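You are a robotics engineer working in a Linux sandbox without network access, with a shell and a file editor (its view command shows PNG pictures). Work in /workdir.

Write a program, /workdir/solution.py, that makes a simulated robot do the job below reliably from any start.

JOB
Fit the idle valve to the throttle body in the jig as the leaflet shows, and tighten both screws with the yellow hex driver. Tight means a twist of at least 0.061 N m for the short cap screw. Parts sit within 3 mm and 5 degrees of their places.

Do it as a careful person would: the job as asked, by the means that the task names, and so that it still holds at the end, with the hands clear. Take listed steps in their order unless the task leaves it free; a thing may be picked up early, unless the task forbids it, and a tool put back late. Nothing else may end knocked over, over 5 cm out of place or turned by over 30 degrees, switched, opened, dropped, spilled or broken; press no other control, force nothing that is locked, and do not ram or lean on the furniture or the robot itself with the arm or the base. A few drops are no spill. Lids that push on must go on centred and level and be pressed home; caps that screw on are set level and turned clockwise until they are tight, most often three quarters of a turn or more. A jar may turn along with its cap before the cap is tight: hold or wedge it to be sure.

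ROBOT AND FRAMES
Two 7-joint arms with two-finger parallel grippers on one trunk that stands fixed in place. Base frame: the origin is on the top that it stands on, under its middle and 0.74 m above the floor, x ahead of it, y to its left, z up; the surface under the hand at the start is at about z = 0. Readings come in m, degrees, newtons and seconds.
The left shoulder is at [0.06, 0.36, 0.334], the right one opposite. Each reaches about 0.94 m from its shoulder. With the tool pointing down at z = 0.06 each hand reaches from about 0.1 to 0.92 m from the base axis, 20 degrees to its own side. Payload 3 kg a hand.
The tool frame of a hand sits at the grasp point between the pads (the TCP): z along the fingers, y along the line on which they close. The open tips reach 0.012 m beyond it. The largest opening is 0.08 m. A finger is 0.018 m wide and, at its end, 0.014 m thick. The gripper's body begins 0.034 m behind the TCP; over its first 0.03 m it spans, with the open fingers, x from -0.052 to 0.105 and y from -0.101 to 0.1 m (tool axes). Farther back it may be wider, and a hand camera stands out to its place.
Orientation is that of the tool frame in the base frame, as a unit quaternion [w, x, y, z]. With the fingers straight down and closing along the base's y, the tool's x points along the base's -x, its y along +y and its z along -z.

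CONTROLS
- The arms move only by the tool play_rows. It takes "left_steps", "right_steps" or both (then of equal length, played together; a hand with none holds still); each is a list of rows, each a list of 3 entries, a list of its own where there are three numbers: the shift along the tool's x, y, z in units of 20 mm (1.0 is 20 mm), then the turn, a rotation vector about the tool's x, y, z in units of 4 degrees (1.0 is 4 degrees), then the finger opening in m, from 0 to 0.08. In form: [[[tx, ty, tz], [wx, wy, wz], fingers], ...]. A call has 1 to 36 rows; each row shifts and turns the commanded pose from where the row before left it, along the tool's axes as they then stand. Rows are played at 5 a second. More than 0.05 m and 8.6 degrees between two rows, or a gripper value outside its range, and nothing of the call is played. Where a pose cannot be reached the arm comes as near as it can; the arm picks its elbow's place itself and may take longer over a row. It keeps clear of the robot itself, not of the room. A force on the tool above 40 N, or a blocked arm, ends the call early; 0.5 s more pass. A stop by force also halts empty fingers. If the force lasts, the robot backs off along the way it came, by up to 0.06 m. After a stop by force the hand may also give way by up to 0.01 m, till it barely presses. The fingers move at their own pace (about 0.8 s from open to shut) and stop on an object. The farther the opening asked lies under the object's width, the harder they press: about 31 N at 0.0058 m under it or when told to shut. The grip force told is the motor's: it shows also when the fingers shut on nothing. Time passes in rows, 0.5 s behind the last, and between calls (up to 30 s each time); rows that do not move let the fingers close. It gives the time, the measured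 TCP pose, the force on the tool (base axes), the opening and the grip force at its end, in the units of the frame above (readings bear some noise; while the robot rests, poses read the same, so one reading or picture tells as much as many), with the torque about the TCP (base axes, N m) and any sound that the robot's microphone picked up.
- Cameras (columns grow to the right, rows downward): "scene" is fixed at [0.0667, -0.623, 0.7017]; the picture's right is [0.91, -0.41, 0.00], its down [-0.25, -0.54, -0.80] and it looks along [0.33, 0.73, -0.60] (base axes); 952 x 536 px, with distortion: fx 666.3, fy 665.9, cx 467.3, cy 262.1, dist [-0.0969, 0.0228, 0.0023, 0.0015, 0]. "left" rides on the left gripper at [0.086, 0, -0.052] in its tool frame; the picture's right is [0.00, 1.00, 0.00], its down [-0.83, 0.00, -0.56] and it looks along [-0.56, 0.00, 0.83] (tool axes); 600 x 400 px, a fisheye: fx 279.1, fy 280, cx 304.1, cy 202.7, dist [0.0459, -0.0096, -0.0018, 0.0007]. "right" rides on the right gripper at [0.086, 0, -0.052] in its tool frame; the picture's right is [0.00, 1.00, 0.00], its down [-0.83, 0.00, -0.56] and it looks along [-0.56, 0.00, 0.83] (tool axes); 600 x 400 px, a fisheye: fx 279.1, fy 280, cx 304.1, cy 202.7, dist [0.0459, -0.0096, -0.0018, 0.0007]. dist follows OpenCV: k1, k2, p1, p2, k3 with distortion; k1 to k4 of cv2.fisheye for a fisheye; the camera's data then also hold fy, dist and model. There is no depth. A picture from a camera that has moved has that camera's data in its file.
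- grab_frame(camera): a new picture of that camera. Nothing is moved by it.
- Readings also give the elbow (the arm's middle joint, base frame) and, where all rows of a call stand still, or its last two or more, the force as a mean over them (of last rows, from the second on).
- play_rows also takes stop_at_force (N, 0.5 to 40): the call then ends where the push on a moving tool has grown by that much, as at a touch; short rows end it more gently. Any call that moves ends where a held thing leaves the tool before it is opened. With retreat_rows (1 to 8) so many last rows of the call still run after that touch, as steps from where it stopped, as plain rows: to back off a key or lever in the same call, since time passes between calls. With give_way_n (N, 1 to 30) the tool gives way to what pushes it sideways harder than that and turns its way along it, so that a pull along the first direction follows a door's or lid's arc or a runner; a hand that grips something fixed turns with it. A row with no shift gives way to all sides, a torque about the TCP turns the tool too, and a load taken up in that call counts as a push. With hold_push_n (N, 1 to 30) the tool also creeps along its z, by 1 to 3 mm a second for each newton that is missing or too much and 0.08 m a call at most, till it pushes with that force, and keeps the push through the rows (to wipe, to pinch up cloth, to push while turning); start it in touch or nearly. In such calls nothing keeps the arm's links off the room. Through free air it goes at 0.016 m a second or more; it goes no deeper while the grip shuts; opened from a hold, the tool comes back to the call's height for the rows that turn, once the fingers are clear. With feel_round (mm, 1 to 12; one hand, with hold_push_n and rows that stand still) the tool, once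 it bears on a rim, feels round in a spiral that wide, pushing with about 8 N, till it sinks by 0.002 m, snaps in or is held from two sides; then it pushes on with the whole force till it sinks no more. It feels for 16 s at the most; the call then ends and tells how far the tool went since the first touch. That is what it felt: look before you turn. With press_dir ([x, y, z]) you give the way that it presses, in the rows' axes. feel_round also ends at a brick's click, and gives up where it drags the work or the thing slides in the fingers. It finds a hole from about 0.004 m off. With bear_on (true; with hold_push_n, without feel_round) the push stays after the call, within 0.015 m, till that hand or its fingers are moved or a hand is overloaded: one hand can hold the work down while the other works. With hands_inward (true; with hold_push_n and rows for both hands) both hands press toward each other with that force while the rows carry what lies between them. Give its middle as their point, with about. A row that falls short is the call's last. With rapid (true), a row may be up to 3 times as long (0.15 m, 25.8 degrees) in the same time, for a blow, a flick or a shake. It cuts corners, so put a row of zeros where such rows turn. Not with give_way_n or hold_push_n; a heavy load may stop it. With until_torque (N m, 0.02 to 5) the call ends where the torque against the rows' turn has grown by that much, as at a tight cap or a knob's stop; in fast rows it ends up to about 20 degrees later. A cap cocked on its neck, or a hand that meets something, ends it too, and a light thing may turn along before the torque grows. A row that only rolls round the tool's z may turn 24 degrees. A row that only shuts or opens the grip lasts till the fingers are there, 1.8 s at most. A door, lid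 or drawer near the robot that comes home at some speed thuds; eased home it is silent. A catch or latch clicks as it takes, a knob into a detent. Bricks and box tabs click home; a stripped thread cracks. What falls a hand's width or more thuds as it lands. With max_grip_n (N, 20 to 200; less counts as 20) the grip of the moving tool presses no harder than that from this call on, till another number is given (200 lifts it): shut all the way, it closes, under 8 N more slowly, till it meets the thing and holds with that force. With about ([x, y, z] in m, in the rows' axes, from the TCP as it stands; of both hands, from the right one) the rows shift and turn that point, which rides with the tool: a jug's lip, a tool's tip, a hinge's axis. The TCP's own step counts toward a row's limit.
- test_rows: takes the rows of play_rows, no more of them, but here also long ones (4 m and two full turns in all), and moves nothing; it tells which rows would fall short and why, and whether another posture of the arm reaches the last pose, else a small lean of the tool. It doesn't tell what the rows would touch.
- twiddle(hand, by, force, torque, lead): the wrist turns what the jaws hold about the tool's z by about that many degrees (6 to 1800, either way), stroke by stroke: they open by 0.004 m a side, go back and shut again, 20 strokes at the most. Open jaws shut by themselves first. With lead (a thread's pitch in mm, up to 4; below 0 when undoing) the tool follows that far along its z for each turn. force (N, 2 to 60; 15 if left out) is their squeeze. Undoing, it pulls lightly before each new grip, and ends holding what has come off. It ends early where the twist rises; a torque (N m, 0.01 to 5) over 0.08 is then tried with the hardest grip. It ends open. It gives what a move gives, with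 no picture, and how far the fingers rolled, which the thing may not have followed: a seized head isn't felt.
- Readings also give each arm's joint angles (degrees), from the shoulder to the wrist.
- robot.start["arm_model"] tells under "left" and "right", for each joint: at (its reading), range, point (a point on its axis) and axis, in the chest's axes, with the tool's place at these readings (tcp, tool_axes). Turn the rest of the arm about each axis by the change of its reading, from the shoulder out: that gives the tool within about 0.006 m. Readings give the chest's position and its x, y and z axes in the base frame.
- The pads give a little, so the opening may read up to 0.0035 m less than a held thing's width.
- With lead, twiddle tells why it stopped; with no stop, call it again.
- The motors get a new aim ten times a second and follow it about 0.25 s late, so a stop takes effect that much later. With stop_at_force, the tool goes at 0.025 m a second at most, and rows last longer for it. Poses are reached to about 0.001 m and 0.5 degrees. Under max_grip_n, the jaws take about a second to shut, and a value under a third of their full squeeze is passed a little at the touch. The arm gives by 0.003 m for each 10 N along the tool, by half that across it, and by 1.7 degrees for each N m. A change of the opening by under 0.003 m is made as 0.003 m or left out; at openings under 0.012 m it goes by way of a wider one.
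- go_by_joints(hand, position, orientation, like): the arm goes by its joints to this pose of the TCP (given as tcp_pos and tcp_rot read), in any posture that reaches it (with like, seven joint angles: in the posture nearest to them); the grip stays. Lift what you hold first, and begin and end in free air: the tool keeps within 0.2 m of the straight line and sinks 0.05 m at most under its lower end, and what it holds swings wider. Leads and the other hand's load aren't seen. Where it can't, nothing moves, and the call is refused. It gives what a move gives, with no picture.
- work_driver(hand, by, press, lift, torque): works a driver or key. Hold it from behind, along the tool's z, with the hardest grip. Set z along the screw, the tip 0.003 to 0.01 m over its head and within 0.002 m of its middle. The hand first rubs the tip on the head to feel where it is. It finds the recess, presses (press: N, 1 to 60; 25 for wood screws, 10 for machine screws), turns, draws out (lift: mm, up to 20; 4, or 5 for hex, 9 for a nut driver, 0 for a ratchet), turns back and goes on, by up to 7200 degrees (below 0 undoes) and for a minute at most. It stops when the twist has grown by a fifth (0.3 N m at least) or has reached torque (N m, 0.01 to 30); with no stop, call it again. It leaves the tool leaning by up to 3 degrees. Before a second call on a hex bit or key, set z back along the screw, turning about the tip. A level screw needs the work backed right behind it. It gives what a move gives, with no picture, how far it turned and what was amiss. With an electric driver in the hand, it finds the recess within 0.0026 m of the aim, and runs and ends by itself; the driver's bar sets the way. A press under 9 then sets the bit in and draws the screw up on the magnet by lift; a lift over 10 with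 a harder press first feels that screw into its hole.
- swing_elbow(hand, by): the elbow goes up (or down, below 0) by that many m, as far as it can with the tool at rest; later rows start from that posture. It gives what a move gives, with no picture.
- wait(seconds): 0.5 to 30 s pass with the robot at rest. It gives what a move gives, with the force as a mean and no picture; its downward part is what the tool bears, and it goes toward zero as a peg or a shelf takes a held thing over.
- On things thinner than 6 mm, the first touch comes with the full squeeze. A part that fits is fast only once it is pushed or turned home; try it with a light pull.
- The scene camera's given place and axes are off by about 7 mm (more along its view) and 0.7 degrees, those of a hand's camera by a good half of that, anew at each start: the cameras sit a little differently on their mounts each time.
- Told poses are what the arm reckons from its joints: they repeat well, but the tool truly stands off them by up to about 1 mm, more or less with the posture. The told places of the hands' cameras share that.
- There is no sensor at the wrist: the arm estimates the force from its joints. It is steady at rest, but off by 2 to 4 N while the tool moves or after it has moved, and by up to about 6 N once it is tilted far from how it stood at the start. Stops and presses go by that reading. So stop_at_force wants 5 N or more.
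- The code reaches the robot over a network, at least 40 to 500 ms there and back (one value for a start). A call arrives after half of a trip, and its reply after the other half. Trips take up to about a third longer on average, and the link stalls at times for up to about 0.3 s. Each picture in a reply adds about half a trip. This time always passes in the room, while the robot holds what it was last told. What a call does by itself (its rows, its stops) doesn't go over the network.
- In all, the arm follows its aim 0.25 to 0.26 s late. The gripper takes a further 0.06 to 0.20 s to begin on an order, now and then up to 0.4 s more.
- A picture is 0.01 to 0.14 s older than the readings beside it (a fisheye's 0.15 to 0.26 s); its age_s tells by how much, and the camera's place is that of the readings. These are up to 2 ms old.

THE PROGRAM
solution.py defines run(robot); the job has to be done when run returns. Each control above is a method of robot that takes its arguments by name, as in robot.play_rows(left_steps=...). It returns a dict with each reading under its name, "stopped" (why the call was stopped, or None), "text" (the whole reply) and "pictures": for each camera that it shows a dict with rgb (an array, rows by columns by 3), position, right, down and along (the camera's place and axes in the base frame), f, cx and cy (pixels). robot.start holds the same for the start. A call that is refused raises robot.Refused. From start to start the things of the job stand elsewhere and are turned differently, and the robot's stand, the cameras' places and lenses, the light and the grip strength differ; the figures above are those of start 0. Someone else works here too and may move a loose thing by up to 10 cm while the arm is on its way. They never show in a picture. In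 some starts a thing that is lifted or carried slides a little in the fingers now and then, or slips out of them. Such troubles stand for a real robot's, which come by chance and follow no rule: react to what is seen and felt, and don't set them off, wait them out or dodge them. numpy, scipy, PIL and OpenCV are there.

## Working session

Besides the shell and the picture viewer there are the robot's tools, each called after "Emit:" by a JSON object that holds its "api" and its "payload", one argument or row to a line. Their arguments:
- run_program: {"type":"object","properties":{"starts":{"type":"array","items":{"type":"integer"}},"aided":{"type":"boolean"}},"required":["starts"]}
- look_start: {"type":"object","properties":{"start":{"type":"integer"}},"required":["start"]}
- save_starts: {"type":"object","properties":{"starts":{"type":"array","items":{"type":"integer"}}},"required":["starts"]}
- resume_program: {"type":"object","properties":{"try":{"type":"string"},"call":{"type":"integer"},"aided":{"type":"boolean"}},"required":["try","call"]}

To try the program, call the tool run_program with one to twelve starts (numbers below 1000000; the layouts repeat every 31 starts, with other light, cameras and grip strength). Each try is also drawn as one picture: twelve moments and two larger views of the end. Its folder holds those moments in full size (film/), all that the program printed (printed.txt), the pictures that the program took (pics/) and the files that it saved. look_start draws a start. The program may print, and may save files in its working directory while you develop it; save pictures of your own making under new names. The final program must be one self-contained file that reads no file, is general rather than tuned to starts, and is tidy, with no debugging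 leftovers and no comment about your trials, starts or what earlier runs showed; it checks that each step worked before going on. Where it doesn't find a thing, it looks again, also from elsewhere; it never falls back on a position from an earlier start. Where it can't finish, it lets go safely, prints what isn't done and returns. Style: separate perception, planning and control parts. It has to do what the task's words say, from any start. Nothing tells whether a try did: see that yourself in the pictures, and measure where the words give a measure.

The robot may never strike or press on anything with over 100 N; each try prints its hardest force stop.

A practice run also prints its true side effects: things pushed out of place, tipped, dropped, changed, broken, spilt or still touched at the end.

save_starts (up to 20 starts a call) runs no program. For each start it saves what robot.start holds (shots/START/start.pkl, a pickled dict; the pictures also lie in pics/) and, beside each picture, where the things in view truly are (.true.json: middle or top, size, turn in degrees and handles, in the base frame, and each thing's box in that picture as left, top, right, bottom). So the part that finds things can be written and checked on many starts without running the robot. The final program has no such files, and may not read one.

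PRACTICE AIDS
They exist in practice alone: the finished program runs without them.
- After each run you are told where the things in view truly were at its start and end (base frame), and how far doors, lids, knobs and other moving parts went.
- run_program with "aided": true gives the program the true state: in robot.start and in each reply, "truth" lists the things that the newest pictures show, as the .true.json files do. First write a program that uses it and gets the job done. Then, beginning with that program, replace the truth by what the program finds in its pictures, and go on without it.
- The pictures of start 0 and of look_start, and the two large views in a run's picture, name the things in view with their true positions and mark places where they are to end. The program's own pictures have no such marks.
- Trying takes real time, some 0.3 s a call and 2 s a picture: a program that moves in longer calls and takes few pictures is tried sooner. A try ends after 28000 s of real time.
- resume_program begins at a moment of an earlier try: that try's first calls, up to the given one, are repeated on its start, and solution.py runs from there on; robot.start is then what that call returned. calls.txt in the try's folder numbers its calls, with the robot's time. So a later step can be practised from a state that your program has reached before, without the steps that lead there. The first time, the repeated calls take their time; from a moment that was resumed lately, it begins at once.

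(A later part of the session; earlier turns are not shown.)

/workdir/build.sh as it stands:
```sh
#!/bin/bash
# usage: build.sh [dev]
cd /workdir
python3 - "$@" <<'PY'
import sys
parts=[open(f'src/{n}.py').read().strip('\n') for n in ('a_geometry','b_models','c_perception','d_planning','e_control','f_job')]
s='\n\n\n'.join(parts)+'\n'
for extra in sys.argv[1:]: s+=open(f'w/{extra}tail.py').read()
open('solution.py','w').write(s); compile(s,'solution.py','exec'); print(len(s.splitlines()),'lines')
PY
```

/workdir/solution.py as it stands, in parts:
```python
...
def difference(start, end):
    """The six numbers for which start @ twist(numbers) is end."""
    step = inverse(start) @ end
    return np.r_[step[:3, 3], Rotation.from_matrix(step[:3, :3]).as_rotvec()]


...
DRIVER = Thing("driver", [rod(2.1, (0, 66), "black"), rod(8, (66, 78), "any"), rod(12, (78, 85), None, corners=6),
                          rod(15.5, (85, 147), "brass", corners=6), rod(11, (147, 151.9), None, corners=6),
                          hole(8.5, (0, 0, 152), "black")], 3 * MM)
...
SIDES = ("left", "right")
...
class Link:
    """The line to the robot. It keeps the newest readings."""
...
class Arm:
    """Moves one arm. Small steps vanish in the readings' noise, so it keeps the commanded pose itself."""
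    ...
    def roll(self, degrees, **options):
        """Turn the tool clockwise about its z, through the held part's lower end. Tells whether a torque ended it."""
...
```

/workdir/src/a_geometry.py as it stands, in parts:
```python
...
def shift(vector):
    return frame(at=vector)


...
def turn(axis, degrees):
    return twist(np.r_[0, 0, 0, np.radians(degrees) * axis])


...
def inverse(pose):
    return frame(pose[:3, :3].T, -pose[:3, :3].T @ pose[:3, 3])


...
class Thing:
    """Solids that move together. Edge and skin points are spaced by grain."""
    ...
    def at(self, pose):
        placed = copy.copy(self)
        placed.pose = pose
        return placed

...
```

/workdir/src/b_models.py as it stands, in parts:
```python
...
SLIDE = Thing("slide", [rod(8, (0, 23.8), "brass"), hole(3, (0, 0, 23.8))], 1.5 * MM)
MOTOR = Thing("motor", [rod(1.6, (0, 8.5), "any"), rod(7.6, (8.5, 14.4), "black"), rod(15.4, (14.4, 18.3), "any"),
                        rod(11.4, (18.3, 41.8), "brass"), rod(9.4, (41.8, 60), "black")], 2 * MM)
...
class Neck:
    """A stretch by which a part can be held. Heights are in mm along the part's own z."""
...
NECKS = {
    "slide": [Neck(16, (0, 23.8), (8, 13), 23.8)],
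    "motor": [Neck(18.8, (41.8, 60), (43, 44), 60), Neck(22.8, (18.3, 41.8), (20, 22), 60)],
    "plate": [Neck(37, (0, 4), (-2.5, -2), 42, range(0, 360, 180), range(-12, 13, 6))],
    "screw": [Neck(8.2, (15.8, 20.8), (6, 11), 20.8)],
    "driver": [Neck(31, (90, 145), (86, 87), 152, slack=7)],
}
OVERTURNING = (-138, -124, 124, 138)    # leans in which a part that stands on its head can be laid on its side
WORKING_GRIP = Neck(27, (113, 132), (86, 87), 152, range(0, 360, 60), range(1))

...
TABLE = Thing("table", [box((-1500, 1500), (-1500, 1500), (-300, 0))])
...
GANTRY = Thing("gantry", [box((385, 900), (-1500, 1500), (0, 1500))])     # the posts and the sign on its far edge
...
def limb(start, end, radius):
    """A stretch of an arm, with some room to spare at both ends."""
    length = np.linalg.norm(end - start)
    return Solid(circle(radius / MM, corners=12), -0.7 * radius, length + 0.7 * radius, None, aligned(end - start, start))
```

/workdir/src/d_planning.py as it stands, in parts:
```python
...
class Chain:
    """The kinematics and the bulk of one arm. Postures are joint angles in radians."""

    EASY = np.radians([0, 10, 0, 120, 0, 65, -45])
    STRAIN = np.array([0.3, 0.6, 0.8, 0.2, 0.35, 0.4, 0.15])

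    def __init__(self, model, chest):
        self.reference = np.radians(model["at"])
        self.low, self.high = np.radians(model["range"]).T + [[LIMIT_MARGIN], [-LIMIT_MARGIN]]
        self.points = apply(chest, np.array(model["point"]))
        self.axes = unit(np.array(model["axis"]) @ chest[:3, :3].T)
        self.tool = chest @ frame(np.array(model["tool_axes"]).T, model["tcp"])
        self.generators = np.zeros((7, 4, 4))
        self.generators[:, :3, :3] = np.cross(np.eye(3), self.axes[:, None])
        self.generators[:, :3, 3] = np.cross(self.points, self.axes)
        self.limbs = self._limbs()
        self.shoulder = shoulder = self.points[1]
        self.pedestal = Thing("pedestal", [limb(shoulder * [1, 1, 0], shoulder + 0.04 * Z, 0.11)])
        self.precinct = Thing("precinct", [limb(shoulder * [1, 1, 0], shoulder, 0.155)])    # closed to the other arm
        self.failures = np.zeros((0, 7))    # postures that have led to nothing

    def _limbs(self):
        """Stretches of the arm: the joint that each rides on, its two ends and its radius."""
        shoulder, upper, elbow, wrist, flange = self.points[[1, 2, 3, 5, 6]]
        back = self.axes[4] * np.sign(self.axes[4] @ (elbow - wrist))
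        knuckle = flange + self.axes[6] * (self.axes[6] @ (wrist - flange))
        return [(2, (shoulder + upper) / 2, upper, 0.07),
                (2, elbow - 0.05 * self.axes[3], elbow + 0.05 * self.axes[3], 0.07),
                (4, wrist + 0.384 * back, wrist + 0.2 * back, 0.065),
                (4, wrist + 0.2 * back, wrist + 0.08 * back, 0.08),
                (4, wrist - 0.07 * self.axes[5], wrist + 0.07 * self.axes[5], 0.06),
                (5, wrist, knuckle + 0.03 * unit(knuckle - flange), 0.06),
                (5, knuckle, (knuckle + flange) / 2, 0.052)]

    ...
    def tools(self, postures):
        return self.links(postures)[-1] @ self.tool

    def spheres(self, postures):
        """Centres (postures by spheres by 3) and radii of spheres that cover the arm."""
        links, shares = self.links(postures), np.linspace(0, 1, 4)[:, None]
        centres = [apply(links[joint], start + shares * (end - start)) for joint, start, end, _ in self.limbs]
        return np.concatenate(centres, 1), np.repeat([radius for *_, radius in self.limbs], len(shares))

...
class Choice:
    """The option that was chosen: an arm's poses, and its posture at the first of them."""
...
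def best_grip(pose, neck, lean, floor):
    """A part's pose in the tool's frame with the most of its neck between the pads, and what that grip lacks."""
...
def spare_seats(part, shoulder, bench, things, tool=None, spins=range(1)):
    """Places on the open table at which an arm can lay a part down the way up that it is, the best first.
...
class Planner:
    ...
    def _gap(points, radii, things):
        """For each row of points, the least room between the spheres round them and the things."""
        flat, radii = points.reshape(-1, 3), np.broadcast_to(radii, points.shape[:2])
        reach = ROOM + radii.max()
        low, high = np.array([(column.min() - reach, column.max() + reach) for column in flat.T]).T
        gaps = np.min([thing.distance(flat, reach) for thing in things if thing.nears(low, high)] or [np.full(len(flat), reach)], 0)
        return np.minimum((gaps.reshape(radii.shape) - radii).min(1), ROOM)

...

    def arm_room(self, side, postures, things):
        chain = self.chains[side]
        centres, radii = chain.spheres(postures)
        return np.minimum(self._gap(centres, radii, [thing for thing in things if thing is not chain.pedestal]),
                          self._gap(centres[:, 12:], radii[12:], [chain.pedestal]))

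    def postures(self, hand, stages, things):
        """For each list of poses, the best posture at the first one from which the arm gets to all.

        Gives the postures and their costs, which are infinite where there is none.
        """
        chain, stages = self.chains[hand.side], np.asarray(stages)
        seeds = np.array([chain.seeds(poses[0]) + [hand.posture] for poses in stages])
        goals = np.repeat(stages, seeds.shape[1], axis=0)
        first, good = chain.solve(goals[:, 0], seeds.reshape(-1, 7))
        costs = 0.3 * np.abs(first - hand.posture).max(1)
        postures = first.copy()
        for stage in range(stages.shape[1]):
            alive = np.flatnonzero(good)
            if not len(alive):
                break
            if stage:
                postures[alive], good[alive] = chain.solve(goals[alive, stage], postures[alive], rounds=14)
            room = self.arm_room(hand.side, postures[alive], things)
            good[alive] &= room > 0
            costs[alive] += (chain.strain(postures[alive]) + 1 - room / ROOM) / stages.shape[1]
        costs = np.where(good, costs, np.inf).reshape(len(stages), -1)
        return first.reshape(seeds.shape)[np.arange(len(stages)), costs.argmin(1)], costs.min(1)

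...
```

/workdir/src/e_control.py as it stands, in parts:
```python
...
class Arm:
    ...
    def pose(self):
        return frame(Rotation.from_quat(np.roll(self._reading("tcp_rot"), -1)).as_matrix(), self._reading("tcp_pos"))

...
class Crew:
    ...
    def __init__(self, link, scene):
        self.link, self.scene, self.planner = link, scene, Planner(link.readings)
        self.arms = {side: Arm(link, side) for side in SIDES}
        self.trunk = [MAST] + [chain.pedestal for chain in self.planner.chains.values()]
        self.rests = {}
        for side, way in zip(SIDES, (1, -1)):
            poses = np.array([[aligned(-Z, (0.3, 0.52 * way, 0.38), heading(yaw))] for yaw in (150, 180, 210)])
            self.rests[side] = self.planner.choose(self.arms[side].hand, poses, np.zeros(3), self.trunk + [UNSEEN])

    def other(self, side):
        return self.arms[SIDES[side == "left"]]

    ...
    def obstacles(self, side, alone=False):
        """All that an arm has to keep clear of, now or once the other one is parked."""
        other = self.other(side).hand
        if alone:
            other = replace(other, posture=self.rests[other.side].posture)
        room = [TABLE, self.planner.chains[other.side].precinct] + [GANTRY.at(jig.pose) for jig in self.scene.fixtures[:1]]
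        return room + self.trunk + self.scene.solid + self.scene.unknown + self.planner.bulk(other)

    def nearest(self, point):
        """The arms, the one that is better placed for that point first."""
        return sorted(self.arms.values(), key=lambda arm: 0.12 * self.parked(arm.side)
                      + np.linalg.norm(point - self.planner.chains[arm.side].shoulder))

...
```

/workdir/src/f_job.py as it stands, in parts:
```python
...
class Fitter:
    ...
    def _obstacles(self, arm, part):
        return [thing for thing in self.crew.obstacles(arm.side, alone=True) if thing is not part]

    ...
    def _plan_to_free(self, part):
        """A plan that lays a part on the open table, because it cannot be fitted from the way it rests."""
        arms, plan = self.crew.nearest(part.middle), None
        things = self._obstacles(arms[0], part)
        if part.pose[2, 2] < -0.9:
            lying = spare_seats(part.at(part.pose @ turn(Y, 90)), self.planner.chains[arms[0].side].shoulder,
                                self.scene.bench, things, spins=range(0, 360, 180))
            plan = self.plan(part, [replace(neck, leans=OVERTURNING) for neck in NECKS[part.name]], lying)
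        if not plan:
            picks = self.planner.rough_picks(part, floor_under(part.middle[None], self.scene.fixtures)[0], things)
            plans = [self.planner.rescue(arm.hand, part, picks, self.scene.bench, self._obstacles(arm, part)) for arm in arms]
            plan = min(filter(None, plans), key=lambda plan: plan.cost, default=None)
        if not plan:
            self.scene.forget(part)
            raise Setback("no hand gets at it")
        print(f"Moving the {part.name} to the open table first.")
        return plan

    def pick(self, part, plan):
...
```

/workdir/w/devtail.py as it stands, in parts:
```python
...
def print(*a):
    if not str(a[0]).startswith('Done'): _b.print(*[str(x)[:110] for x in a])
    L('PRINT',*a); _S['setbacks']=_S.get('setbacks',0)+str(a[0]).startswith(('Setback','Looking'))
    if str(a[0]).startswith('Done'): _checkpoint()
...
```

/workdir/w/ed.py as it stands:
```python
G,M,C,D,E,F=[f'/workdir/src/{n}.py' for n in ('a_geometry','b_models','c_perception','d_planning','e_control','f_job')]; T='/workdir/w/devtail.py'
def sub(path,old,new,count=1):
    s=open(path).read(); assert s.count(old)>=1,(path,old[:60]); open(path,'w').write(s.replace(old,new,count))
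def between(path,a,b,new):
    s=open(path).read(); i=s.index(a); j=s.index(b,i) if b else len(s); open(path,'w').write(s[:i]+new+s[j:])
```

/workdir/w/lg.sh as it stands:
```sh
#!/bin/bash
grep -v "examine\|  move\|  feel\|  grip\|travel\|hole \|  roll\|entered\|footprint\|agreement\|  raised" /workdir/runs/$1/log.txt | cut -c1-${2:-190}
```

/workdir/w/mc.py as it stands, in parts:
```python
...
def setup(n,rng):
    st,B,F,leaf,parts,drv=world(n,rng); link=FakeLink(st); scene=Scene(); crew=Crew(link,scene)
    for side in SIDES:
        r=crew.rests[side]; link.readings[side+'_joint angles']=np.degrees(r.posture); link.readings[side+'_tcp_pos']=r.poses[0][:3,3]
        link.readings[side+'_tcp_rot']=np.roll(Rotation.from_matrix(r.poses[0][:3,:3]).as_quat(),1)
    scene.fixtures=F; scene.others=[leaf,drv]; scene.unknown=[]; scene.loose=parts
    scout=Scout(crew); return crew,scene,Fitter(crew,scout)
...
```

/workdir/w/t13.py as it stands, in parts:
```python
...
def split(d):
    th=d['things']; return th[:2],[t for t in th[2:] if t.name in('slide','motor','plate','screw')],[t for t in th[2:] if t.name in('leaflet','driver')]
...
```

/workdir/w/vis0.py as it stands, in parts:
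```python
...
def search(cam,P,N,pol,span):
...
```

```bash
cd /workdir && python3 - <<'EOF'
exec(open('w/ed.py').read())
sub(D,'''        self.precinct = Thing("precinct", [limb(shoulder * [1, 1, 0], shoulder, 0.155)])    # closed to the other arm
''','')
sub(D,'''    STRAIN = np.array(''','''    REST = np.radians([15, -55, -55, 135, -45, 95, -45])    # hand and shoulder are turned away from the other arm
    STRAIN = np.array(''')
sub(D,'''        return [(2, (shoulder + upper) / 2, upper, 0.07),''','''        return [(0, shoulder - 0.1 * self.axes[1], shoulder + 0.1 * self.axes[1], 0.062),
                (2, (shoulder + upper) / 2, upper, 0.07),''')
between(D,'''    def arm_room(self''','''    def postures(self''','''    def arm_room(self, side, postures, things):
        """The clearance of an arm. Only the other arm gets near its shoulder, and only its forearm near its pedestal."""
        chain = self.chains[side]
        centres, radii = chain.spheres(postures)
        checks = ((slice(4), [thing for thing in things if thing.name in ("arm", "palm")]), (slice(16, None), [chain.pedestal]),
                  (slice(4, None), [thing for thing in things if thing is not chain.pedestal]))
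        return np.min([self._gap(centres[:, some], radii[some], near) for some, near in checks], 0)

''')
between(E,'''        self.rests = {}''','''    def other(self, side)''','''        self.rests = {side: Choice(side, 0, list(chain.tools(chain.REST)), chain.REST, 0)
                      for side, chain in self.planner.chains.items()}

''')
sub(E,'''        room = [TABLE, self.planner.chains[other.side].precinct] + [GANTRY''','''        room = [TABLE] + [GANTRY''')
EOF
grep -n "precinct" src/* w/mc.py w/lib.py; cat w/mc.py; w/lg.sh 036_start33 200 | sed -n 1,75p
```

```text
# Monte Carlo of dropped parts: python3 mc.py seed count names
from tr import *
class FakeLink:
    def __init__(s,st): s.readings=dict(st)
def setup(n,rng):
    st,B,F,leaf,parts,drv=world(n,rng); link=FakeLink(st); scene=Scene(); crew=Crew(link,scene)
    for side in SIDES:
        r=crew.rests[side]; link.readings[side+'_joint angles']=np.degrees(r.posture); link.readings[side+'_tcp_pos']=r.poses[0][:3,3]
        link.readings[side+'_tcp_rot']=np.roll(Rotation.from_matrix(r.poses[0][:3,:3]).as_quat(),1)
    scene.fixtures=F; scene.others=[leaf,drv]; scene.unknown=[]; scene.loose=parts
    scout=Scout(crew); return crew,scene,Fitter(crew,scout)
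def seats_for(name,scene):
    B=scene.bench; order=['slide','motor','plate','screw','driver']; k=order.index(name)
    scene.fitted=[SLIDE.at(raised(B,.07)),MOTOR.at(raised(B,.0873)),PLATE.at(raised(B,.1054)@turn(Z,90))][:k]
    scene.loose=[p for p in scene.loose if order.index(p.name)>k]
    if name=='driver': scene.others=scene.others[:1]
    return {'slide':[Seat(raised(B,.07),.1015,.1015)],'motor':[Seat(raised(B,.0873),.1015)],'plate':[Seat(raised(B,.1054),.147,spins=range(90,360,180))],
      'screw':[Seat(B@shift([0,y*.0241,.0975]),PLATE_TOP,PLATE_TOP) for y in (-1,1)],'driver':[Seat(B@STAND,STAND_TOP,spins=range(0,360,60))]}[name]
def drop(model,scene,crew,rng,rolling):
    solid=scene.solid+crew.trunk
    def free(p): return min(t.distance(p.shell(2*MM),.01).min() for t in solid)>-.0002 and p.middle[0]>.03
    def put(xy,lean,yaw):
        p=laid(model,np.r_[xy,floor_under(np.r_[xy,0][None],scene.fixtures)],lean,yaw)
        return p if free(p) or lean%180==0 and model is not PLATE else dropped(p,scene.fixtures)
    while True:
        xy=scene.bench[:2,3]+rng.normal(0,1,2)*([.1,.15] if rng.random()<.7 else [.05,.06]); yaw=rng.uniform(0,360)
        lean={'slide':90,'motor':99,'plate':0,'screw':84,'driver':90}[model.name]
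        if model is SLIDE and rng.random()<.15: lean=rng.choice([0,180])
        p=put(xy,lean,yaw)
        if not free(p): continue
        if rolling and lean%180:
            w=unit(np.cross(Z,p.pose[:3,2]))[:2]
            for k in range(60):
                q=p.at(shift(np.r_[w*.0015,0])@p.pose)
                if not free(q): break
                if floor_under(q.middle[None],scene.fixtures)[0]<floor_under(p.middle[None],scene.fixtures)[0]: break
                p=q
        return p
if __name__=='__main__':
    seed,count=int(sys.argv[1]),int(sys.argv[2]); names=sys.argv[3].split(','); import builtins; pr=builtins.print
    for k in (map(int,sys.argv[4].split(',')) if len(sys.argv)>4 else range(seed,seed+count)):
        rng=np.random.default_rng(k); n=int(rng.integers(31)); name=names[k%len(names)]; crew,scene,fit=setup(n,rng); seats=seats_for(name,scene)
        p=drop(MODELS[name],scene,crew,rng,k//len(names)%2); scene.loose.insert(0,p); t0=time.time(); builtins.print=lambda *a:None
        plan=fit.plan(p,NECKS[name],seats); how='direct'
        if not plan:
            try: plan=fit._plan_to_free(p); how='free'
            except Setback: how='NONE'
        if plan and how=='free' and not crew.planner.placing(crew.arms[plan.pick.side].hand,plan.grip,plan.opening-.004,plan.seats,fit._obstacles(crew.arms[plan.pick.side],p)): how='NOSEAT'
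        if plan and crew.planner.route(crew.arms[plan.pick.side].hand.__class__(plan.pick.side,crew.arms[plan.pick.side].hand.posture,plan.opening),plan.pick.posture,crew.obstacles(plan.pick.side)) is None: how='NOROUTE'
        pr(k,n,name,how,plan and round(plan.cost,1),'rel',((p.middle-scene.bench[:3,3])*1000).round(),'abs',(p.middle[:2]*1000).round(),'ax',p.pose[:3,2].round(1),'%.0fs'%(time.time()-t0),flush=True)
[c43 t82 r169] stock [('plate', [290.0, -25.0, 15.0]), ('motor', [165.0, -94.0, 30.0]), ('slide', [246.0, -56.0, 12.0]), ('screw', [386.0, -419.0, 4.0]), ('screw', [326.0, -359.0, 3.0])] 92s
[c43 t82 r169] bench [ 360.34 -224.51   -0.2    -0.      0.      0.13] mounts [array([-0.26, -0.36,  0.5 , -0.3 ,  0.22,  0.16]), array([ 2.71, -1.06,  2.29,  0.19,  0.12,  0.15])] leaflet [ 460.53 -1
[c43 t82 r169] PRINT Done: finding the jig.
[c47 t117 r191] inspect slide [-114.32  168.43    0.14] ax[ 0.5  0.4 57.3] x1 22s
[c47 t117 r194] plan slide ('left', 'cost 2.6', 'open 28', 'grip', array([-0. ,  0. , 23.9]), 'lean -0', 'tilt 1', 'pickcost 1.3') 3s
[c56 t140 r209] last look [-0.07 -0.88  0.  ] like 0.82
[c63 t153 r221] STOP play_rows stopped in row 6 (left hand): the held thing left the tool; the commanded pose is now the measured one
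[c63 t153 r221] PRINT Setback with the slide: it slipped out of the fingers
[c66 t157 r224] PRINT Looking for the slide again.
[c88 t192 r309] stock [('plate', [290.0, -25.0, 15.0]), ('motor', [165.0, -94.0, 30.0]), ('slide', [353.0, -117.0, 8.0]), ('screw', [386.0, -419.0, 3.0]), ('screw', [326.0, -359.0, 3.0])] 52s
[c97 t240 r341] inspect slide [ -1.42 118.74   7.55] ax[-22.9 -52.5   2.7] x-24 32s
[c97 t240 r341] plan slide None 0s
[c97 t240 r354] PRINT Moving the slide to the open table first.
[c97 t240 r354] plan slide ('left', 'cost 2.6', 'open 21', 'grip', array([10.86,  0.72,  8.02]), 'lean 87', 'tilt 0', 'pickcost 2.6') 12s
[c105 t269 r373] last look [-0.83 -0.38 -0.  ] like 0.63
[c112 t282 r385] seat [133.65 464.26   8.89] ax[ 34.  -46.1   2.7] x36 cost 2.0 0s
[c128 t316 r420] inspect slide [129.07 460.85   8.26] ax[ 35.1 -45.3   0.9] x38 13s
[c128 t316 r422] plan slide ('right', 'cost 4.7', 'open 28', 'grip', array([-19.68,   0.  ,  15.07]), 'lean -70', 'tilt 19', 'pickcost 2.0') 2s
[c137 t337 r435] last look [ 0.44  0.27 -0.  ] like 0.73
[c143 t348 r442] STOP play_rows stopped in row 5 (right hand): the held thing left the tool; the commanded pose is now the measured one
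[c143 t348 r442] PRINT Setback with the slide: it slipped out of the fingers
[c147 t356 r447] PRINT Looking for the slide again.
[c170 t390 r512] stock [('plate', [289.0, -24.0, 16.0]), ('motor', [164.0, -94.0, 30.0]), ('slide', [522.0, 204.0, 12.0]), ('screw', [386.0, -419.0, 3.0]), ('screw', [326.0, -359.0, 4.0])] 37s
[c177 t432 r538] inspect slide [162.4  427.94  23.36] ax[ -0.   -0.5 -57.3] x-3 25s
[c177 t432 r538] plan slide None 0s
[c177 t432 r538] plan slide None 0s
[c177 t432 r550] PRINT Moving the slide to the open table first.
[c177 t432 r550] plan slide ('left', 'cost 2.7', 'open 20', 'grip', array([-0.6, -0. , -8.5]), 'lean -179', 'tilt 2', 'pickcost 2.7') 13s
[c181 t454 r562] last look [ 0.2  -1.17 -0.  ] like 0.85
[c188 t467 r572] seat [155.72 454.74  24.76] ax[ -0.   -0.5 -57.3] x-3 cost 0.4 0s
[c198 t486 r588] inspect slide [155.54 456.17  23.56] ax[  0.5  -0.5 -57.3] x0 7s
[c198 t486 r589] plan slide None 0s
[c198 t486 r589] plan slide None 0s
[c198 t486 r602] PRINT Moving the slide to the open table first.
[c198 t486 r602] plan slide ('left', 'cost 2.8', 'open 20', 'grip', array([-0.38, -0.  , -9.68]), 'lean 177', 'tilt 2', 'pickcost 2.8') 13s
[c202 t507 r612] last look [ 1.06 -0.59 -0.  ] like 0.78
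[c209 t520 r621] seat [155.62 454.75  24.8 ] ax[  0.5  -0.5 -57.3] x0 cost 0.4 0s
[c219 t539 r637] inspect slide [154.75 454.54  23.7 ] ax[ -0.2  -0.4 -57.3] x2 7s
[c219 t539 r637] plan slide None 0s
[c219 t539 r637] plan slide None 0s
[c219 t539 r649] PRINT Moving the slide to the open table first.
[c219 t539 r649] plan slide ('left', 'cost 2.9', 'open 20', 'grip', array([ 3.92,  0.01, -8.52]), 'lean 178', 'tilt 1', 'pickcost 2.9') 11s
[c223 t559 r659] last look [-0.24 -0.43 -0.  ] like 0.90
[c230 t572 r668] seat [155.76 454.73  24.77] ax[ -0.2  -0.4 -57.3] x2 cost 0.5 0s
[c240 t591 r687] inspect slide [155.94 454.77  23.67] ax[  0.   -0.6 -57.3] x1 7s
[c240 t591 r688] plan slide None 0s
[c240 t591 r688] plan slide None 0s
[c240 t591 r702] PRINT Moving the slide to the open table first.
[c240 t591 r702] plan slide ('left', 'cost 2.8', 'open 20', 'grip', array([  0.8 ,  -0.03, -10.35]), 'lean 180', 'tilt 0', 'pickcost 2.8') 14s
[c244 t612 r713] last look [ 0.14 -0.88 -0.  ] like 0.84
[c251 t625 r722] seat [155.71 454.76  24.78] ax[  0.   -0.6 -57.3] x1 cost 0.4 0s
[c261 t644 r739] inspect slide [155.51 455.36  23.67] ax[  0.3  -0.5 -57.3] x1 6s
[c261 t644 r739] plan slide None 0s
[c261 t644 r739] plan slide None 0s
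[c261 t644 r751] PRINT Moving the slide to the open table first.
[c261 t644 r751] plan slide ('left', 'cost 2.7', 'open 20', 'grip', array([-2.17,  0.  , -9.25]), 'lean 180', 'tilt 0', 'pickcost 2.7') 12s
[c265 t664 r762] last look [ 1.03 -0.39 -0.  ] like 0.80
[c272 t677 r771] seat [155.66 454.74  24.78] ax[  0.3  -0.5 -57.3] x1 cost 0.5 0s
[c282 t697 r789] inspect slide [153.8  453.52  23.41] ax[ -0.1  -0.6 -57.3] x1 7s
[c282 t697 r789] plan slide None 0s
[c282 t697 r789] plan slide None 0s
[c282 t697 r801] PRINT Moving the slide to the open table first.
[c282 t697 r801] plan slide ('left', 'cost 2.9', 'open 22', 'grip', array([ 1.86,  0.01, -8.91]), 'lean 179', 'tilt 0', 'pickcost 2.9') 12s
[c286 t718 r813] last look [ 0.17 -0.6  -0.  ] like 0.89
[c293 t731 r824] seat [155.73 454.77  24.79] ax[ -0.1  -0.6 -57.3] x1 cost 0.5 0s
[c303 t750 r851] inspect slide [156.   455.63  23.28] ax[  0.3  -0.4 -57.3] x5 14s
[c303 t750 r851] plan slide None 0s
[c303 t750 r851] plan slide None 0s
[c303 t750 r863] PRINT Moving the slide to the open table first.
[c303 t750 r863] plan slide ('left', 'cost 2.7', 'open 21', 'grip', array([ 3.53,  0.07, -8.49]), 'lean 179', 'tilt 1', 'pickcost 2.7') 12s
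[c307 t770 r876] last look [ 0.68 -1.16 -0.  ] like 0.85
[c314 t784 r886] seat [155.65 454.73  24.78] ax[  0.3  -0.4 -57.3] x5 cost 0.4 0s
[c324 t802 r905] inspect slide [155.42 455.03  23.71] ax[  0.4  -0.4 -57.3] x0 9s
[c324 t802 r905] plan slide None 0s
[c324 t802 r906] plan slide None 0s
```

```bash
cd /workdir && w/lg.sh 036_start33 160 | sed -n 76,100p; cd w && cat > t45.py <<'EOF'
from mc import *
D=Dev('036_start33'); S=D.scene(1); rng=np.random.default_rng(0)
crew,scene,fit=setup(2,rng); scene.fixtures=S['fixtures']; scene.others=S['others']; scene.loose=[t for t in S['loose'] if t.name!='slide']
B=scene.bench
part=SLIDE.at(B@shift([.1555,.455,.0237])@turn(X,180)); scene.loose.insert(0,part)
arms=crew.nearest(part.middle); things=fit._obstacles(arms[0],part)
lying=spare_seats(part.at(part.pose@turn(Y,90)),crew.planner.chains[arms[0].side].shoulder,B,things,spins=range(0,360,180))
print([p6(s.pose) for s in lying[::12]])
neck=NECKS['slide'][0]
for lean in range(-180,181,6):
    grip,lack=best_grip(part.pose,neck,lean,0)
    placed=[seat.pose@turn(Z,spin) for seat in lying[:2] for spin in seat.spins]
    downs=[-(np.array(ends)@inverse(grip))[:,2,2].min() for ends in ([part.pose],placed)]
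    if abs(lean)>100: print(lean,round(lack,2),np.round(downs,2),p6(grip)[:3])
EOF
python3 t45.py
```

```text
[c324 t802 r918] PRINT Moving the slide to the open table first.
[c324 t802 r918] plan slide ('left', 'cost 2.7', 'open 20', 'grip', array([-0.53, -0.02, -8.66]), 'lean 170', 'tilt 10', 'pickcost 2.7') 12s
[c328 t824 r932] last look [ 0.78 -0.47 -0.  ] like 0.81
[c335 t836 r940] STOP play_rows stopped in row 4 (left hand): the held thing left the tool; the commanded pose is now the measured one
[c335 t836 r940] PRINT Setback with the slide: it slipped out of the fingers
[c337 t840 r942] PRINT Looking for the slide again.
[c359 t876 r1015] stock [('plate', [289.0, -25.0, 16.0]), ('motor', [165.0, -94.0, 30.0]), ('slide', [565.0, 284.0, 8.0]), ('screw', [326.0, -360.0, 4.0]), ('sc
[c371 t933 r1052] inspect slide [197.34 497.61   7.75] ax[36.1 44.5  0.7] x-39 37s
[c371 t933 r1054] plan slide ('left', 'cost 5.2', 'open 28', 'grip', array([-19.68,   0.  ,  15.07]), 'lean -70', 'tilt 19', 'pickcost 0.9') 1s
[c375 t942 r1060] last look [-0.46 -0.59  0.  ] like 0.70
[c382 t954 r1071] seat [-0. -0. 70.] ax[ 0.  -0.  57.3] x60 cost 3.7 0s
[c392 t974 r1106] held slide like 0.55 views 2 at [ -0.45  -0.77 116.51] ax[ 0.1 -0.4 57.3] x60 change [-0.57 -0.41  2.87  0.07 -0.27 -0.04] 0.9s
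[c405 t999 r1126] PRINT Done: fitting the slide.
[c409 t1006 r1134] inspect motor None 8s
[c409 t1006 r1134] PRINT Looking for the motor again.
[c434 t1048 r1195] stock [('plate', [289.0, -25.0, 16.0]), ('motor', [86.0, -93.0, 14.0]), ('screw', [386.0, -419.0, 3.0]), ('screw', [326.0, -360.0, 4.0])] 27s
[c441 t1087 r1219] inspect motor [-301.21  142.73   18.64] ax[ 53.3 -19.3  -8.5] x70 23s
[c441 t1087 r1222] plan motor ('left', 'cost 6.2', 'open 31', 'grip', array([44.7 ,  0.  , 37.96]), 'lean 56', 'tilt 43', 'pickcost 3.6') 3s
[c450 t1109 r1234] last look [-0.36 -0.28  0.  ] like 0.69
[c457 t1122 r1244] seat [-0.  -0.  87.3] ax[ 0.  -0.  57.3] x-135 cost 2.7 0s
[c461 t1138 r1272] held motor like 0.67 views 1 at [ -0.2   -0.01 114.15] ax[ 0.3  0.3 57.3] x-135 change [ 0.47 -0.1   0.33 -0.21 -0.41  0.02] 0.2s
[c476 t1168 r1293] seated motor like 0.74 at [ 0.31 -0.29 87.53] ax[-0.2 -0.  57.3] x-135 0.5s
[c476 t1168 r1294] PRINT Done: fitting the motor.
[c481 t1176 r1305] inspect plate [-69.77 200.16  13.49] ax[ 0.7  0.1 57.3] x90 12s
[c481 t1176 r1307] plan plate ('left', 'cost 3.0', 'open 49', 'grip', array([-4.42,  0.  , 10.96]), 'lean -12', 'tilt 12', 'pickcost 1.0') 2s
[array([ 518.08,  230.47,    8.7 , -127.21,   -0.15, -127.21]), array([ 368.08,  230.47,    8.7 , -127.21,   -0.15, -127.21]), array([ 263.08,  110.47,    8.7 , -127.21,   -0.15, -127.21]), array([ 188.08, -204.53,    8.7 , -127.21,   -0.15, -127.21])]
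-180 inf [1. 0.] [-16.    0.  -17.9]
-174 inf [0.99 0.1 ] [-17.24   0.   -17.83]
-168 inf [0.98 0.21] [-18.47   0.   -17.64]
-162 inf [0.95 0.31] [-19.68   0.   -17.32]
-156 inf [0.91 0.41] [-20.84   0.   -16.87]
-150 inf [0.87 0.5 ] [-21.95   0.   -16.31]
-144 inf [0.81 0.59] [-22.99   0.   -15.63]
-138 inf [0.74 0.67] [-23.96   0.   -14.84]
-132 inf [0.67 0.74] [-24.84   0.   -13.96]
-126 inf [0.59 0.81] [-25.63   0.   -12.99]
-120 inf [0.5  0.87] [-26.31   0.   -11.95]
-114 inf [0.41 0.91] [-26.87   0.   -10.84]
-108 inf [0.31 0.95] [-27.32   0.    -9.68]
-102 inf [0.21 0.98] [-27.64   0.    -8.47]
102 inf [0.21 0.98] [-4.36  0.   -8.47]
108 inf [0.31 0.95] [-4.68  0.   -9.68]
114 inf [0.41 0.91] [ -5.13   0.   -10.84]
120 inf [0.5  0.87] [ -5.69   0.   -11.95]
126 inf [0.59 0.81] [ -6.37   0.   -12.99]
132 inf [0.67 0.74] [ -7.16   0.   -13.96]
138 inf [0.74 0.67] [ -8.04   0.   -14.84]
144 inf [0.81 0.59] [ -9.01   0.   -15.63]
150 inf [0.87 0.5 ] [-10.05   0.   -16.31]
156 inf [0.91 0.41] [-11.16   0.   -16.87]
162 inf [0.95 0.31] [-12.32   0.   -17.32]
168 inf [0.98 0.21] [-13.53   0.   -17.64]
174 inf [0.99 0.1 ] [-14.76   0.   -17.83]
180 inf [1. 0.] [-16.    0.  -17.9]
```

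```bash
cd /workdir && python3 - <<'EOF'
exec(open('w/ed.py').read())
sub(M,'''OVERTURNING = (-138, -124, 124, 138)    # leans in which a part that stands on its head can be laid on its side
''','''OVERTURNING = {     # by which a part that stands on its head can be laid on its side
    "slide": [Neck(16, (0, 23.8), (-20, -19), 23.8, leans=(-138, -124, 124, 138))],
    "motor": [Neck(22.8, (18.3, 41.8), (20, 22), 60, leans=(-138, -124, 124, 138))],
}
''')
sub(F,'''        if part.pose[2, 2] < -0.9:''','''        if part.pose[2, 2] < -0.9 and part.name in OVERTURNING:''')
sub(F,'''[replace(neck, leans=OVERTURNING) for neck in NECKS[part.name]]''','''OVERTURNING[part.name]''')
EOF
cd w && cat > t45.py <<'EOF'
from mc import *
D=Dev('036_start33'); S=D.scene(1); rng=np.random.default_rng(0)
for model,pos in ((SLIDE,(.1555,.455,.0237)),(SLIDE,(-.114,.168,.0237)),(MOTOR,(-.114,.168,.06)),(SLIDE,(-.07,-.1,.0237))):
    crew,scene,fit=setup(2,rng); scene.fixtures=S['fixtures']; scene.others=S['others']; scene.loose=[t for t in S['loose'] if t.name not in('slide',model.name)]
    B=scene.bench; part=model.at(B@shift(pos)@turn(X,180)); scene.loose.insert(0,part); t0=time.time()
    r=fit._plan_to_free(part); print(r.pick.side,round(r.cost,1),p6(r.grip)[:3],'lean %.0f'%np.degrees(np.arctan2(-r.grip[0,2],-r.grip[2,2])),r.seats[0].pose[:3,2].round(1),'%.0fs'%(time.time()-t0))
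EOF
python3 t45.py; cd ..; grep -n "stuck" runs/036_start{33,76}/log.txt | cut -c1-80; grep "entered\|felt head\|proof\|lined up\|PRINT\|roll 244" runs/036_start76/log.txt | sed -n '/putting in/,$p' | cut -c1-210 | head -60
```

```text
Moving the slide to the open table first.
left 2.9 [ 1.24  0.01 -9.67] lean 179 [-0. -0. -1.] 11s
Moving the slide to the open table first.
left 3.3 [-1.53 -0.   -8.24] lean 174 [-0. -0. -1.] 13s
Moving the motor to the open table first.
left 4.0 [ -0.2    0.04 -34.39] lean 180 [-0. -0. -1.] 15s
Moving the slide to the open table first.
left 3.8 [ 1.68  0.06 -9.95] lean -173 [-0. -0. -1.] 13s
runs/036_start33/log.txt:740:[c706 t1676 r1800]   raised the screw has stuck wit
runs/036_start33/log.txt:742:[c707 t1678 r1801] PRINT Setback with the driver: t
runs/036_start76/log.txt:364:[c430 t937 r1035]   raised the screw has stuck with
runs/036_start76/log.txt:366:[c431 t939 r1037] PRINT Setback with the driver: th
runs/036_start76/log.txt:468:[c543 t1190 r1348]   raised the screw has stuck wit
runs/036_start76/log.txt:470:[c544 t1192 r1350] PRINT Setback with the driver: t
runs/036_start76/log.txt:526:[c613 t1340 r1518]   raised the screw has stuck wit
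runs/036_start76/log.txt:528:[c614 t1341 r1520] PRINT Setback with the driver: t
[c372 t808 r884] PRINT Done: putting in the screws.
[c408 t875 r958] lined up bias [ 0.44  0.29 -0.  ] load [  0.06  -0.01 124.49] screw [  0.  -24.1  97.5] ax[-0.  -0.  57.3] x-105
[c410 t882 r965] felt head 119.8
[c411 t885 r968] entered yaw 0 nudge [0. 0. 0.] top 119.8 depth 1.4 3s
[c412 t890 r976]   roll 244 False held [ -0.69 -24.3  115.75] ax[ 0.4 -0.  57.3] x179 err[-0.16  0.1   0.  ] F[-0.1 -0.1  3.4] gap 26.6 tw 0.05 J7 -132
[c415 t898 r984] entered yaw 0 nudge [0. 0. 0.] top 119.1 depth 3.0 2s
[c416 t902 r989]   roll 244 False held [ -0.74 -24.35 115.25] ax[ 0.5  0.1 57.3] x179 err[0.04 0.29 0.  ] F[-0.2 -0.3  3.3] gap 26.6 tw -0.02 J7 -133
[c419 t909 r997] entered yaw 0 nudge [0. 0. 0.] top 118.6 depth 3.0 3s
[c420 t913 r1003]   roll 244 False held [ -0.88 -24.35 114.85] ax[ 0.6 -0.2 57.3] x179 err[ 0.14 -0.22  0.  ] F[-0.5 -0.3  4.1] gap 26.6 tw 0.00 J7 -132
[c423 t920 r1012] entered yaw 0 nudge [0. 0. 0.] top 118.2 depth 3.1 3s
[c424 t925 r1019]   roll 244 False held [ -0.74 -24.25 114.25] ax[ 0.5 -0.2 57.3] x179 err[ 0.04 -0.12  0.  ] F[-0.7 -1.6  2.3] gap 26.6 tw -0.08 J7 -132
[c427 t933 r1028] entered yaw 0 nudge [0. 0. 0.] top 117.6 depth 3.1 3s
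[c428 t935 r1032]   roll 244 True held [ -0.72 -24.25 113.75] ax[ 0.   0.2 57.3] x-37 err[0. 0. 0.] F[ 0.  -1.2  2.3] gap 26.6 tw 0.04 J7 10
[c430 t937 r1035] proof True idle -0.24 head 117.1
[c431 t939 r1037] PRINT Setback with the driver: the screw has stuck with its head above the plate
[c486 t1047 r1161] lined up bias [0.58 0.11 0.  ] load [ -0.19  -0.09 124.04] screw [  0.   -24.1   95.91] ax[-0.  -0.  57.3] x-105
[c488 t1054 r1167] felt head 117.1
[c494 t1074 r1190] entered yaw 40 nudge [0. 0. 0.] top 117.1 depth 2.0 23s
[c495 t1078 r1197]   roll 244 False held [ -0.25 -24.19 113.2 ] ax[ 0.1 -0.3 57.3] x139 err[ 0.25 -0.19  0.  ] F[-0.6  1.1  5.9] gap 26.6 tw -0.08 J7 -171
[c498 t1086 r1206] entered yaw 40 nudge [0. 0. 0.] top 116.6 depth 3.1 3s
[c499 t1089 r1212]   roll 244 False held [ -0.52 -24.12 112.6 ] ax[ 0.3 -0.4 57.3] x139 err[ 0.46 -0.29  0.  ] F[ 0.3 -0.8  2.9] gap 26.6 tw -0.10 J7 -172
[c502 t1097 r1220] entered yaw 40 nudge [0. 0. 0.] top 116.0 depth 2.9 2s
[c503 t1101 r1226]   roll 244 False held [ -0.55 -24.19 112.2 ] ax[ 0.1 -0.3 57.3] x139 err[-0.02 -0.18  0.  ] F[0.4 0.  4.5] gap 26.6 tw -0.14 J7 -172
[c506 t1108 r1235] entered yaw 40 nudge [0. 0. 0.] top 115.6 depth 3.1 3s
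[c507 t1112 r1242]   roll 244 False held [ -0.57 -24.14 111.6 ] ax[ 0.2 -0.2 57.3] x139 err[ 0.19 -0.02  0.  ] F[ 0.3 -0.2  5.5] gap 26.6 tw -0.09 J7 -172
[c510 t1120 r1251] entered yaw 40 nudge [0. 0. 0.] top 115.0 depth 2.8 3s
[c511 t1124 r1257]   roll 244 True held [ -0.55 -24.33 111.3 ] ax[ 0.1 -0.2 57.3] x142 err[0. 0. 0.] F[-0.1 -2.2  1.2] gap 26.6 tw -0.02 J7 -169
[c514 t1126 r1262] proof True idle 0.15 head 114.7
[c529 t1153 r1302] lined up bias [ 0.48  0.49 -0.  ] load [  0.04  -0.22 123.95] screw [ 0.  24.1 97.5] ax[-0.  -0.  57.3] x75
[c531 t1160 r1309] felt head 119.6
[c532 t1163 r1312] entered yaw 0 nudge [0. 0. 0.] top 119.6 depth 2.3 3s
[c533 t1167 r1319]   roll 244 False held [ -0.81  23.83 115.69] ax[ 0.8 -0.2 57.3] x-176 err[ 0.42 -0.04  0.  ] F[0.3 0.4 3.9] gap 26.6 tw -0.04 J7 -132
[c536 t1174 r1328] entered yaw 0 nudge [0. 0. 0.] top 119.1 depth 3.3 3s
[c537 t1178 r1334]   roll 244 False held [ -0.59  23.94 114.99] ax[ 0.8  0.  57.3] x-176 err[0.63 0.56 0.  ] F[-0.1  1.6  5.3] gap 26.6 tw -0.08 J7 -132
[c540 t1186 r1342] entered yaw 0 nudge [0. 0. 0.] top 118.4 depth 3.0 3s
[c541 t1188 r1345]   roll 244 True held [ -0.91  23.75 114.99] ax[ 0.1 -0.1 57.3] x1 err[0. 0. 0.] F[-0.3  0.9  1.1] gap 26.6 tw 0.03 J7 40
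[c543 t1190 r1348] proof True idle -0.24 head 118.4
[c544 t1192 r1350] PRINT Setback with the driver: the screw has stuck with its head above the plate
[c599 t1301 r1471] lined up bias [ 0.47  0.45 -0.  ] load [  0.14  -0.61 124.15] screw [ 0.   24.1  97.15] ax[-0.  -0.  57.3] x75
[c601 t1308 r1477] felt head 118.0
[c602 t1310 r1480] entered yaw 0 nudge [0. 0. 0.] top 118.0 depth 1.2 3s
[c603 t1315 r1486]   roll 244 False held [ -0.56  23.52 113.99] ax[ 0.6  0.  57.3] x-175 err[0.86 0.64 0.  ] F[-1.2 -0.1  4.5] gap 26.6 tw -0.17 J7 -131
[c606 t1323 r1495] entered yaw 0 nudge [0. 0. 0.] top 117.4 depth 2.7 2s
[c607 t1327 r1501]   roll 244 False held [ -0.6   23.92 113.6 ] ax[ 0.6 -0.5 57.3] x-175 err[ 0.86 -0.05  0.  ] F[-1.9 -0.7  3.5] gap 26.6 tw 0.06 J7 -131
[c610 t1335 r1510] entered yaw 0 nudge [0. 0. 0.] top 117.0 depth 2.9 3s
[c611 t1338 r1514]   roll 244 True held [ -0.73  23.49 113.3 ] ax[ 0.3  0.5 57.3] x-28 err[0. 0. 0.] F[0.7 0.6 1.5] gap 26.6 tw 0.02 J7 12
[c613 t1340 r1518] proof True idle -0.18 head 116.7
[c614 t1341 r1520] PRINT Setback with the driver: the screw has stuck with its head above the plate
[c669 t1451 r1636] lined up bias [ 0.54  0.4  -0.  ] load [  0.83  -0.74 124.74] screw [ 0.   24.1  95.46] ax[-0.  -0.  57.3] x75
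[c671 t1458 r1642] felt head 117.2
[c672 t1461 r1645] entered yaw 0 nudge [0. 0. 0.] top 117.2 depth 1.4 3s
[c673 t1464 r1649]   roll 244 True held [ -0.76  23.89 113.41] ax[ 1.3 -0.1 57.3] x-51 err[0. 0. 0.] F[0.5 0.6 0.9] gap 26.6 tw -0.15 J7 -10
[c679 t1470 r1657] proof False idle -0.17 head 116.8
[c682 t1476 r1663] entered yaw 14 nudge [0. 0. 0.] top 116.8 depth 1.7 2s
[c683 t1479 r1669]   roll 244 False held [ -0.67  24.   113.11] ax[-1.  -0.4 57.3] x171 err[-0.42 -0.01  0.  ] F[0.6 0.7 2.4] gap 26.6 tw -0.04 J7 -144
[c686 t1487 r1677] entered yaw 14 nudge [0. 0. 0.] top 116.5 depth 3.3 3s
[c687 t1491 r1683]   roll 244 False held [ -0.4   24.23 112.51] ax[-1.1 -0.5 57.3] x171 err[-0.47  0.01  0.  ] F[0.4 2.6 4.2] gap 26.6 tw -0.01 J7 -144
[c690 t1498 r1691] entered yaw 14 nudge [0. 0. 0.] top 115.9 depth 3.1 3s
[c691 t1502 r1696]   roll 244 False held [ -0.62  24.48 112.01] ax[-1.1 -0.4 57.3] x170 err[-0.64  0.46  0.  ] F[-0.1  1.6  3.9] gap 26.6 tw -0.25 J7 -144
[c694 t1509 r1704] entered yaw 14 nudge [0. 0. 0.] top 115.4 depth 3.5 2s
```

```bash
cd /workdir && python3 - <<'EOF'
import re,glob
for f in sorted(glob.glob('runs/03[356]*/log.txt')+glob.glob('runs/029*/log.txt')):
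    L=open(f).read().split('\n'); print(f[5:16])
    for i,l in enumerate(L):
        if '] proof' in l:
            j=i-1; seq=[]
            while 'roll 244' not in L[j] and i-j<12: seq.append(L[j]); j-=1
            seq=[L[j]]+seq[::-1]
            tw=[(re.search(r'roll (-?\d+)',s)[1],re.search(r'tw (-?[\d.]+)',s)[1],re.search(r'J7 (-?\d+)',s)[1]) for s in seq if ' roll ' in s]
            print('   ',l.split('] ')[1],' '.join('%s:%s'%t[:2] for t in tw),'J7',tw[0][2],re.search(r'gap ([\d.]+)',seq[-2])[1])
    t=[float(x) for x in re.findall(r'roll 244 False.*tw (-?[\d.]+)',open(f).read())]
    if t: print('    free strokes n=%d tw min %.2f max %.2f'%(len(t),min(t),max(t)))
EOF
grep -n "sound" runs/036_start76/calls.txt | head -3; sed -n '425,431p' runs/036_start76/calls.txt | cut -c1-250
```

```text
029_start47
    proof True idle 0.09 head 113.5 244:-0.01 3:0.07 3:0.34 -4:-0.01 J7 -102 26.6
    proof True idle 0.04 head 113.1 244:0.05 3:-0.11 3:0.10 3:0.40 -4:0.16 J7 -120 26.6
    free strokes n=18 tw min -0.19 max 0.17
033_start32
    proof True idle 0.15 head 114.2 244:0.20 3:0.20 3:0.55 -4:0.18 J7 71 26.8
    proof True idle 0.09 head 114.0 244:0.15 3:0.12 3:0.33 -4:0.15 J7 44 26.8
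    free strokes n=18 tw min -0.01 max 0.22
033_start36
033_start39
033_start48
035_start36
035_start39
    proof True idle -0.14 head 114.7 244:-0.23 3:-0.13 3:0.26 -4:-0.23 J7 37 26.9
    proof True idle -0.11 head 114.5 244:-0.17 3:-0.20 3:0.14 -4:-0.30 J7 54 26.9
    free strokes n=18 tw min -0.28 max -0.14
035_start48
    proof True idle 0.30 head 113.6 244:0.15 3:0.16 3:0.15 3:0.52 -4:0.13 J7 15 27.0
    proof True idle 0.18 head 113.9 244:0.13 3:0.09 3:0.39 -4:0.01 J7 17 27.0
    free strokes n=18 tw min -0.01 max 0.17
035_start57
    proof True idle 0.01 head 114.3 244:-0.25 3:-0.17 3:0.38 -4:-0.26 J7 -0 26.7
    proof True idle -0.05 head 114.3 244:-0.06 3:-0.10 3:-0.08 3:0.29 -4:0.00 J7 35 26.7
    free strokes n=18 tw min -0.17 max 0.04
036_start33
    proof True idle -0.26 head 117.3 244:0.01 3:-0.07 -4:-0.04 J7 -152 26.8
    proof True idle -0.06 head 113.3 244:0.09 3:0.08 3:0.01 3:0.03 3:-0.08 3:0.26 -4:-0.07 J7 -149 26.8
    proof True idle -0.05 head 113.8 244:-0.05 3:-0.16 3:-0.08 3:0.00 3:0.26 -4:-0.09 J7 -125 26.8
    free strokes n=18 tw min -0.19 max 0.02
036_start40
036_start42
    proof True idle 0.04 head 113.4 244:-0.02 3:-0.06 3:0.33 -4:0.05 J7 74 26.7
    proof True idle -0.02 head 114.2 244:-0.10 3:-0.08 3:-0.06 3:0.01 3:0.36 -4:0.00 J7 64 26.7
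    free strokes n=18 tw min -0.14 max 0.13
036_start76
    proof True idle -0.24 head 117.1 244:0.04 3:-0.02 -4:-0.03 J7 10 26.6
    proof True idle 0.15 head 114.7 244:-0.02 3:0.32 3:0.52 -4:0.05 J7 -169 26.6
    proof True idle -0.24 head 118.4 244:0.03 3:0.06 -4:-0.02 J7 40 26.6
    proof True idle -0.18 head 116.7 244:0.02 3:0.10 -4:0.04 J7 12 26.6
    proof False idle -0.17 head 116.8 244:-0.15 3:-0.12 3:-0.06 3:-0.11 3:-0.09 3:-0.14 3:-0.02 J7 -10 26.6
    proof True idle -0.11 head 114.8 244:0.04 3:0.14 -4:0.09 J7 -126 26.6
    free strokes n=15 tw min -0.25 max 0.06
425 926.9 s play_rows
426 930.3 s play_rows
427 932.7 s play_rows
428 935.1 s play_rows
429 936.1 s play_rows
430 937.0 s play_rows
431 938.8 s play_rows
```

```bash
cd /workdir && grep "proof" runs/036_start76/log.txt | tail -1; grep -B7 "proof" runs/036_start76/log.txt | tail -7 | cut -c1-170; cat > w/exp2.py <<'EOF'

def run(robot):
    link=Link(robot); arm=min((Arm(link,s) for s in SIDES),key=lambda a:a.pose[2,3]); arm.opening=0.0
    arm.load=DRIVER.at(shift([0,0,.1245])); y0=arm.pose; out=[]
    def yaw(): return np.degrees(difference(y0,arm.pose)[5])
    print([k for k in link.readings if not k.startswith(('left','right'))])
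    tot=0
    for k in range(75):
        step=2 if k<30 else 4
        s=arm.roll(step); tot+=step; t=link.readings['text']
        snd=[l for l in t.split('\n') if 'sound' in l.lower() or 'crack' in l.lower()]
        out.append('%d:%.1f:%.2f:%.1f%s'%(tot,yaw(),arm.twisting,arm.gap*1000,snd or ''))
        if arm.twisting>3: break
    print(' '.join(out))
EOF
./build.sh && cat w/exp2.py >> solution.py
```

```text
[c697 t1515 r1714] proof True idle -0.11 head 114.8
[c693 t1507 r1701]   roll -241 False held [  0.03  23.71 117.31] ax[-0.3  0.8 57.3] x54 err[-0.4  -0.31 -1.7 ] F[0.4 0.1 0. ] gap 26.6 tw -0.21 J7 92
[c694 t1509 r1704]   move held [ -0.18  23.5  111.5 ] ax[-0.2  0.9 57.3] x55 err[-0.42 -0.27 -1.2 ] F[ 0.7 -0.6  1.6] gap 26.6
[c694 t1509 r1704] entered yaw 14 nudge [0. 0. 0.] top 115.4 depth 3.5 2s
[c695 t1514 r1710]   roll 244 True held [ -0.72  24.08 111.41] ax[-0.7 -0.9 57.3] x-171 err[0. 0. 0.] F[-0.6 -0.1  0.8] gap 26.6 tw 0.04 J7 -126
[c696 t1514 r1712]   roll 3 False held [ -0.53  24.21 111.41] ax[-0.9 -1.  57.3] x-174 err[-0.06 -0.14 -0.  ] F[-0.2  0.5  0.8] gap 26.6 tw 0.14 J7 -129
[c697 t1515 r1714]   roll -4 False held [ -0.62  24.27 111.41] ax[-0.8 -1.  57.3] x-170 err[-0.11 -0.09  0.  ] F[ 0.3 -0.1  0.7] gap 26.6 tw 0.09 J7 -126
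[c697 t1515 r1714] proof True idle -0.11 head 114.8
2319 lines
```

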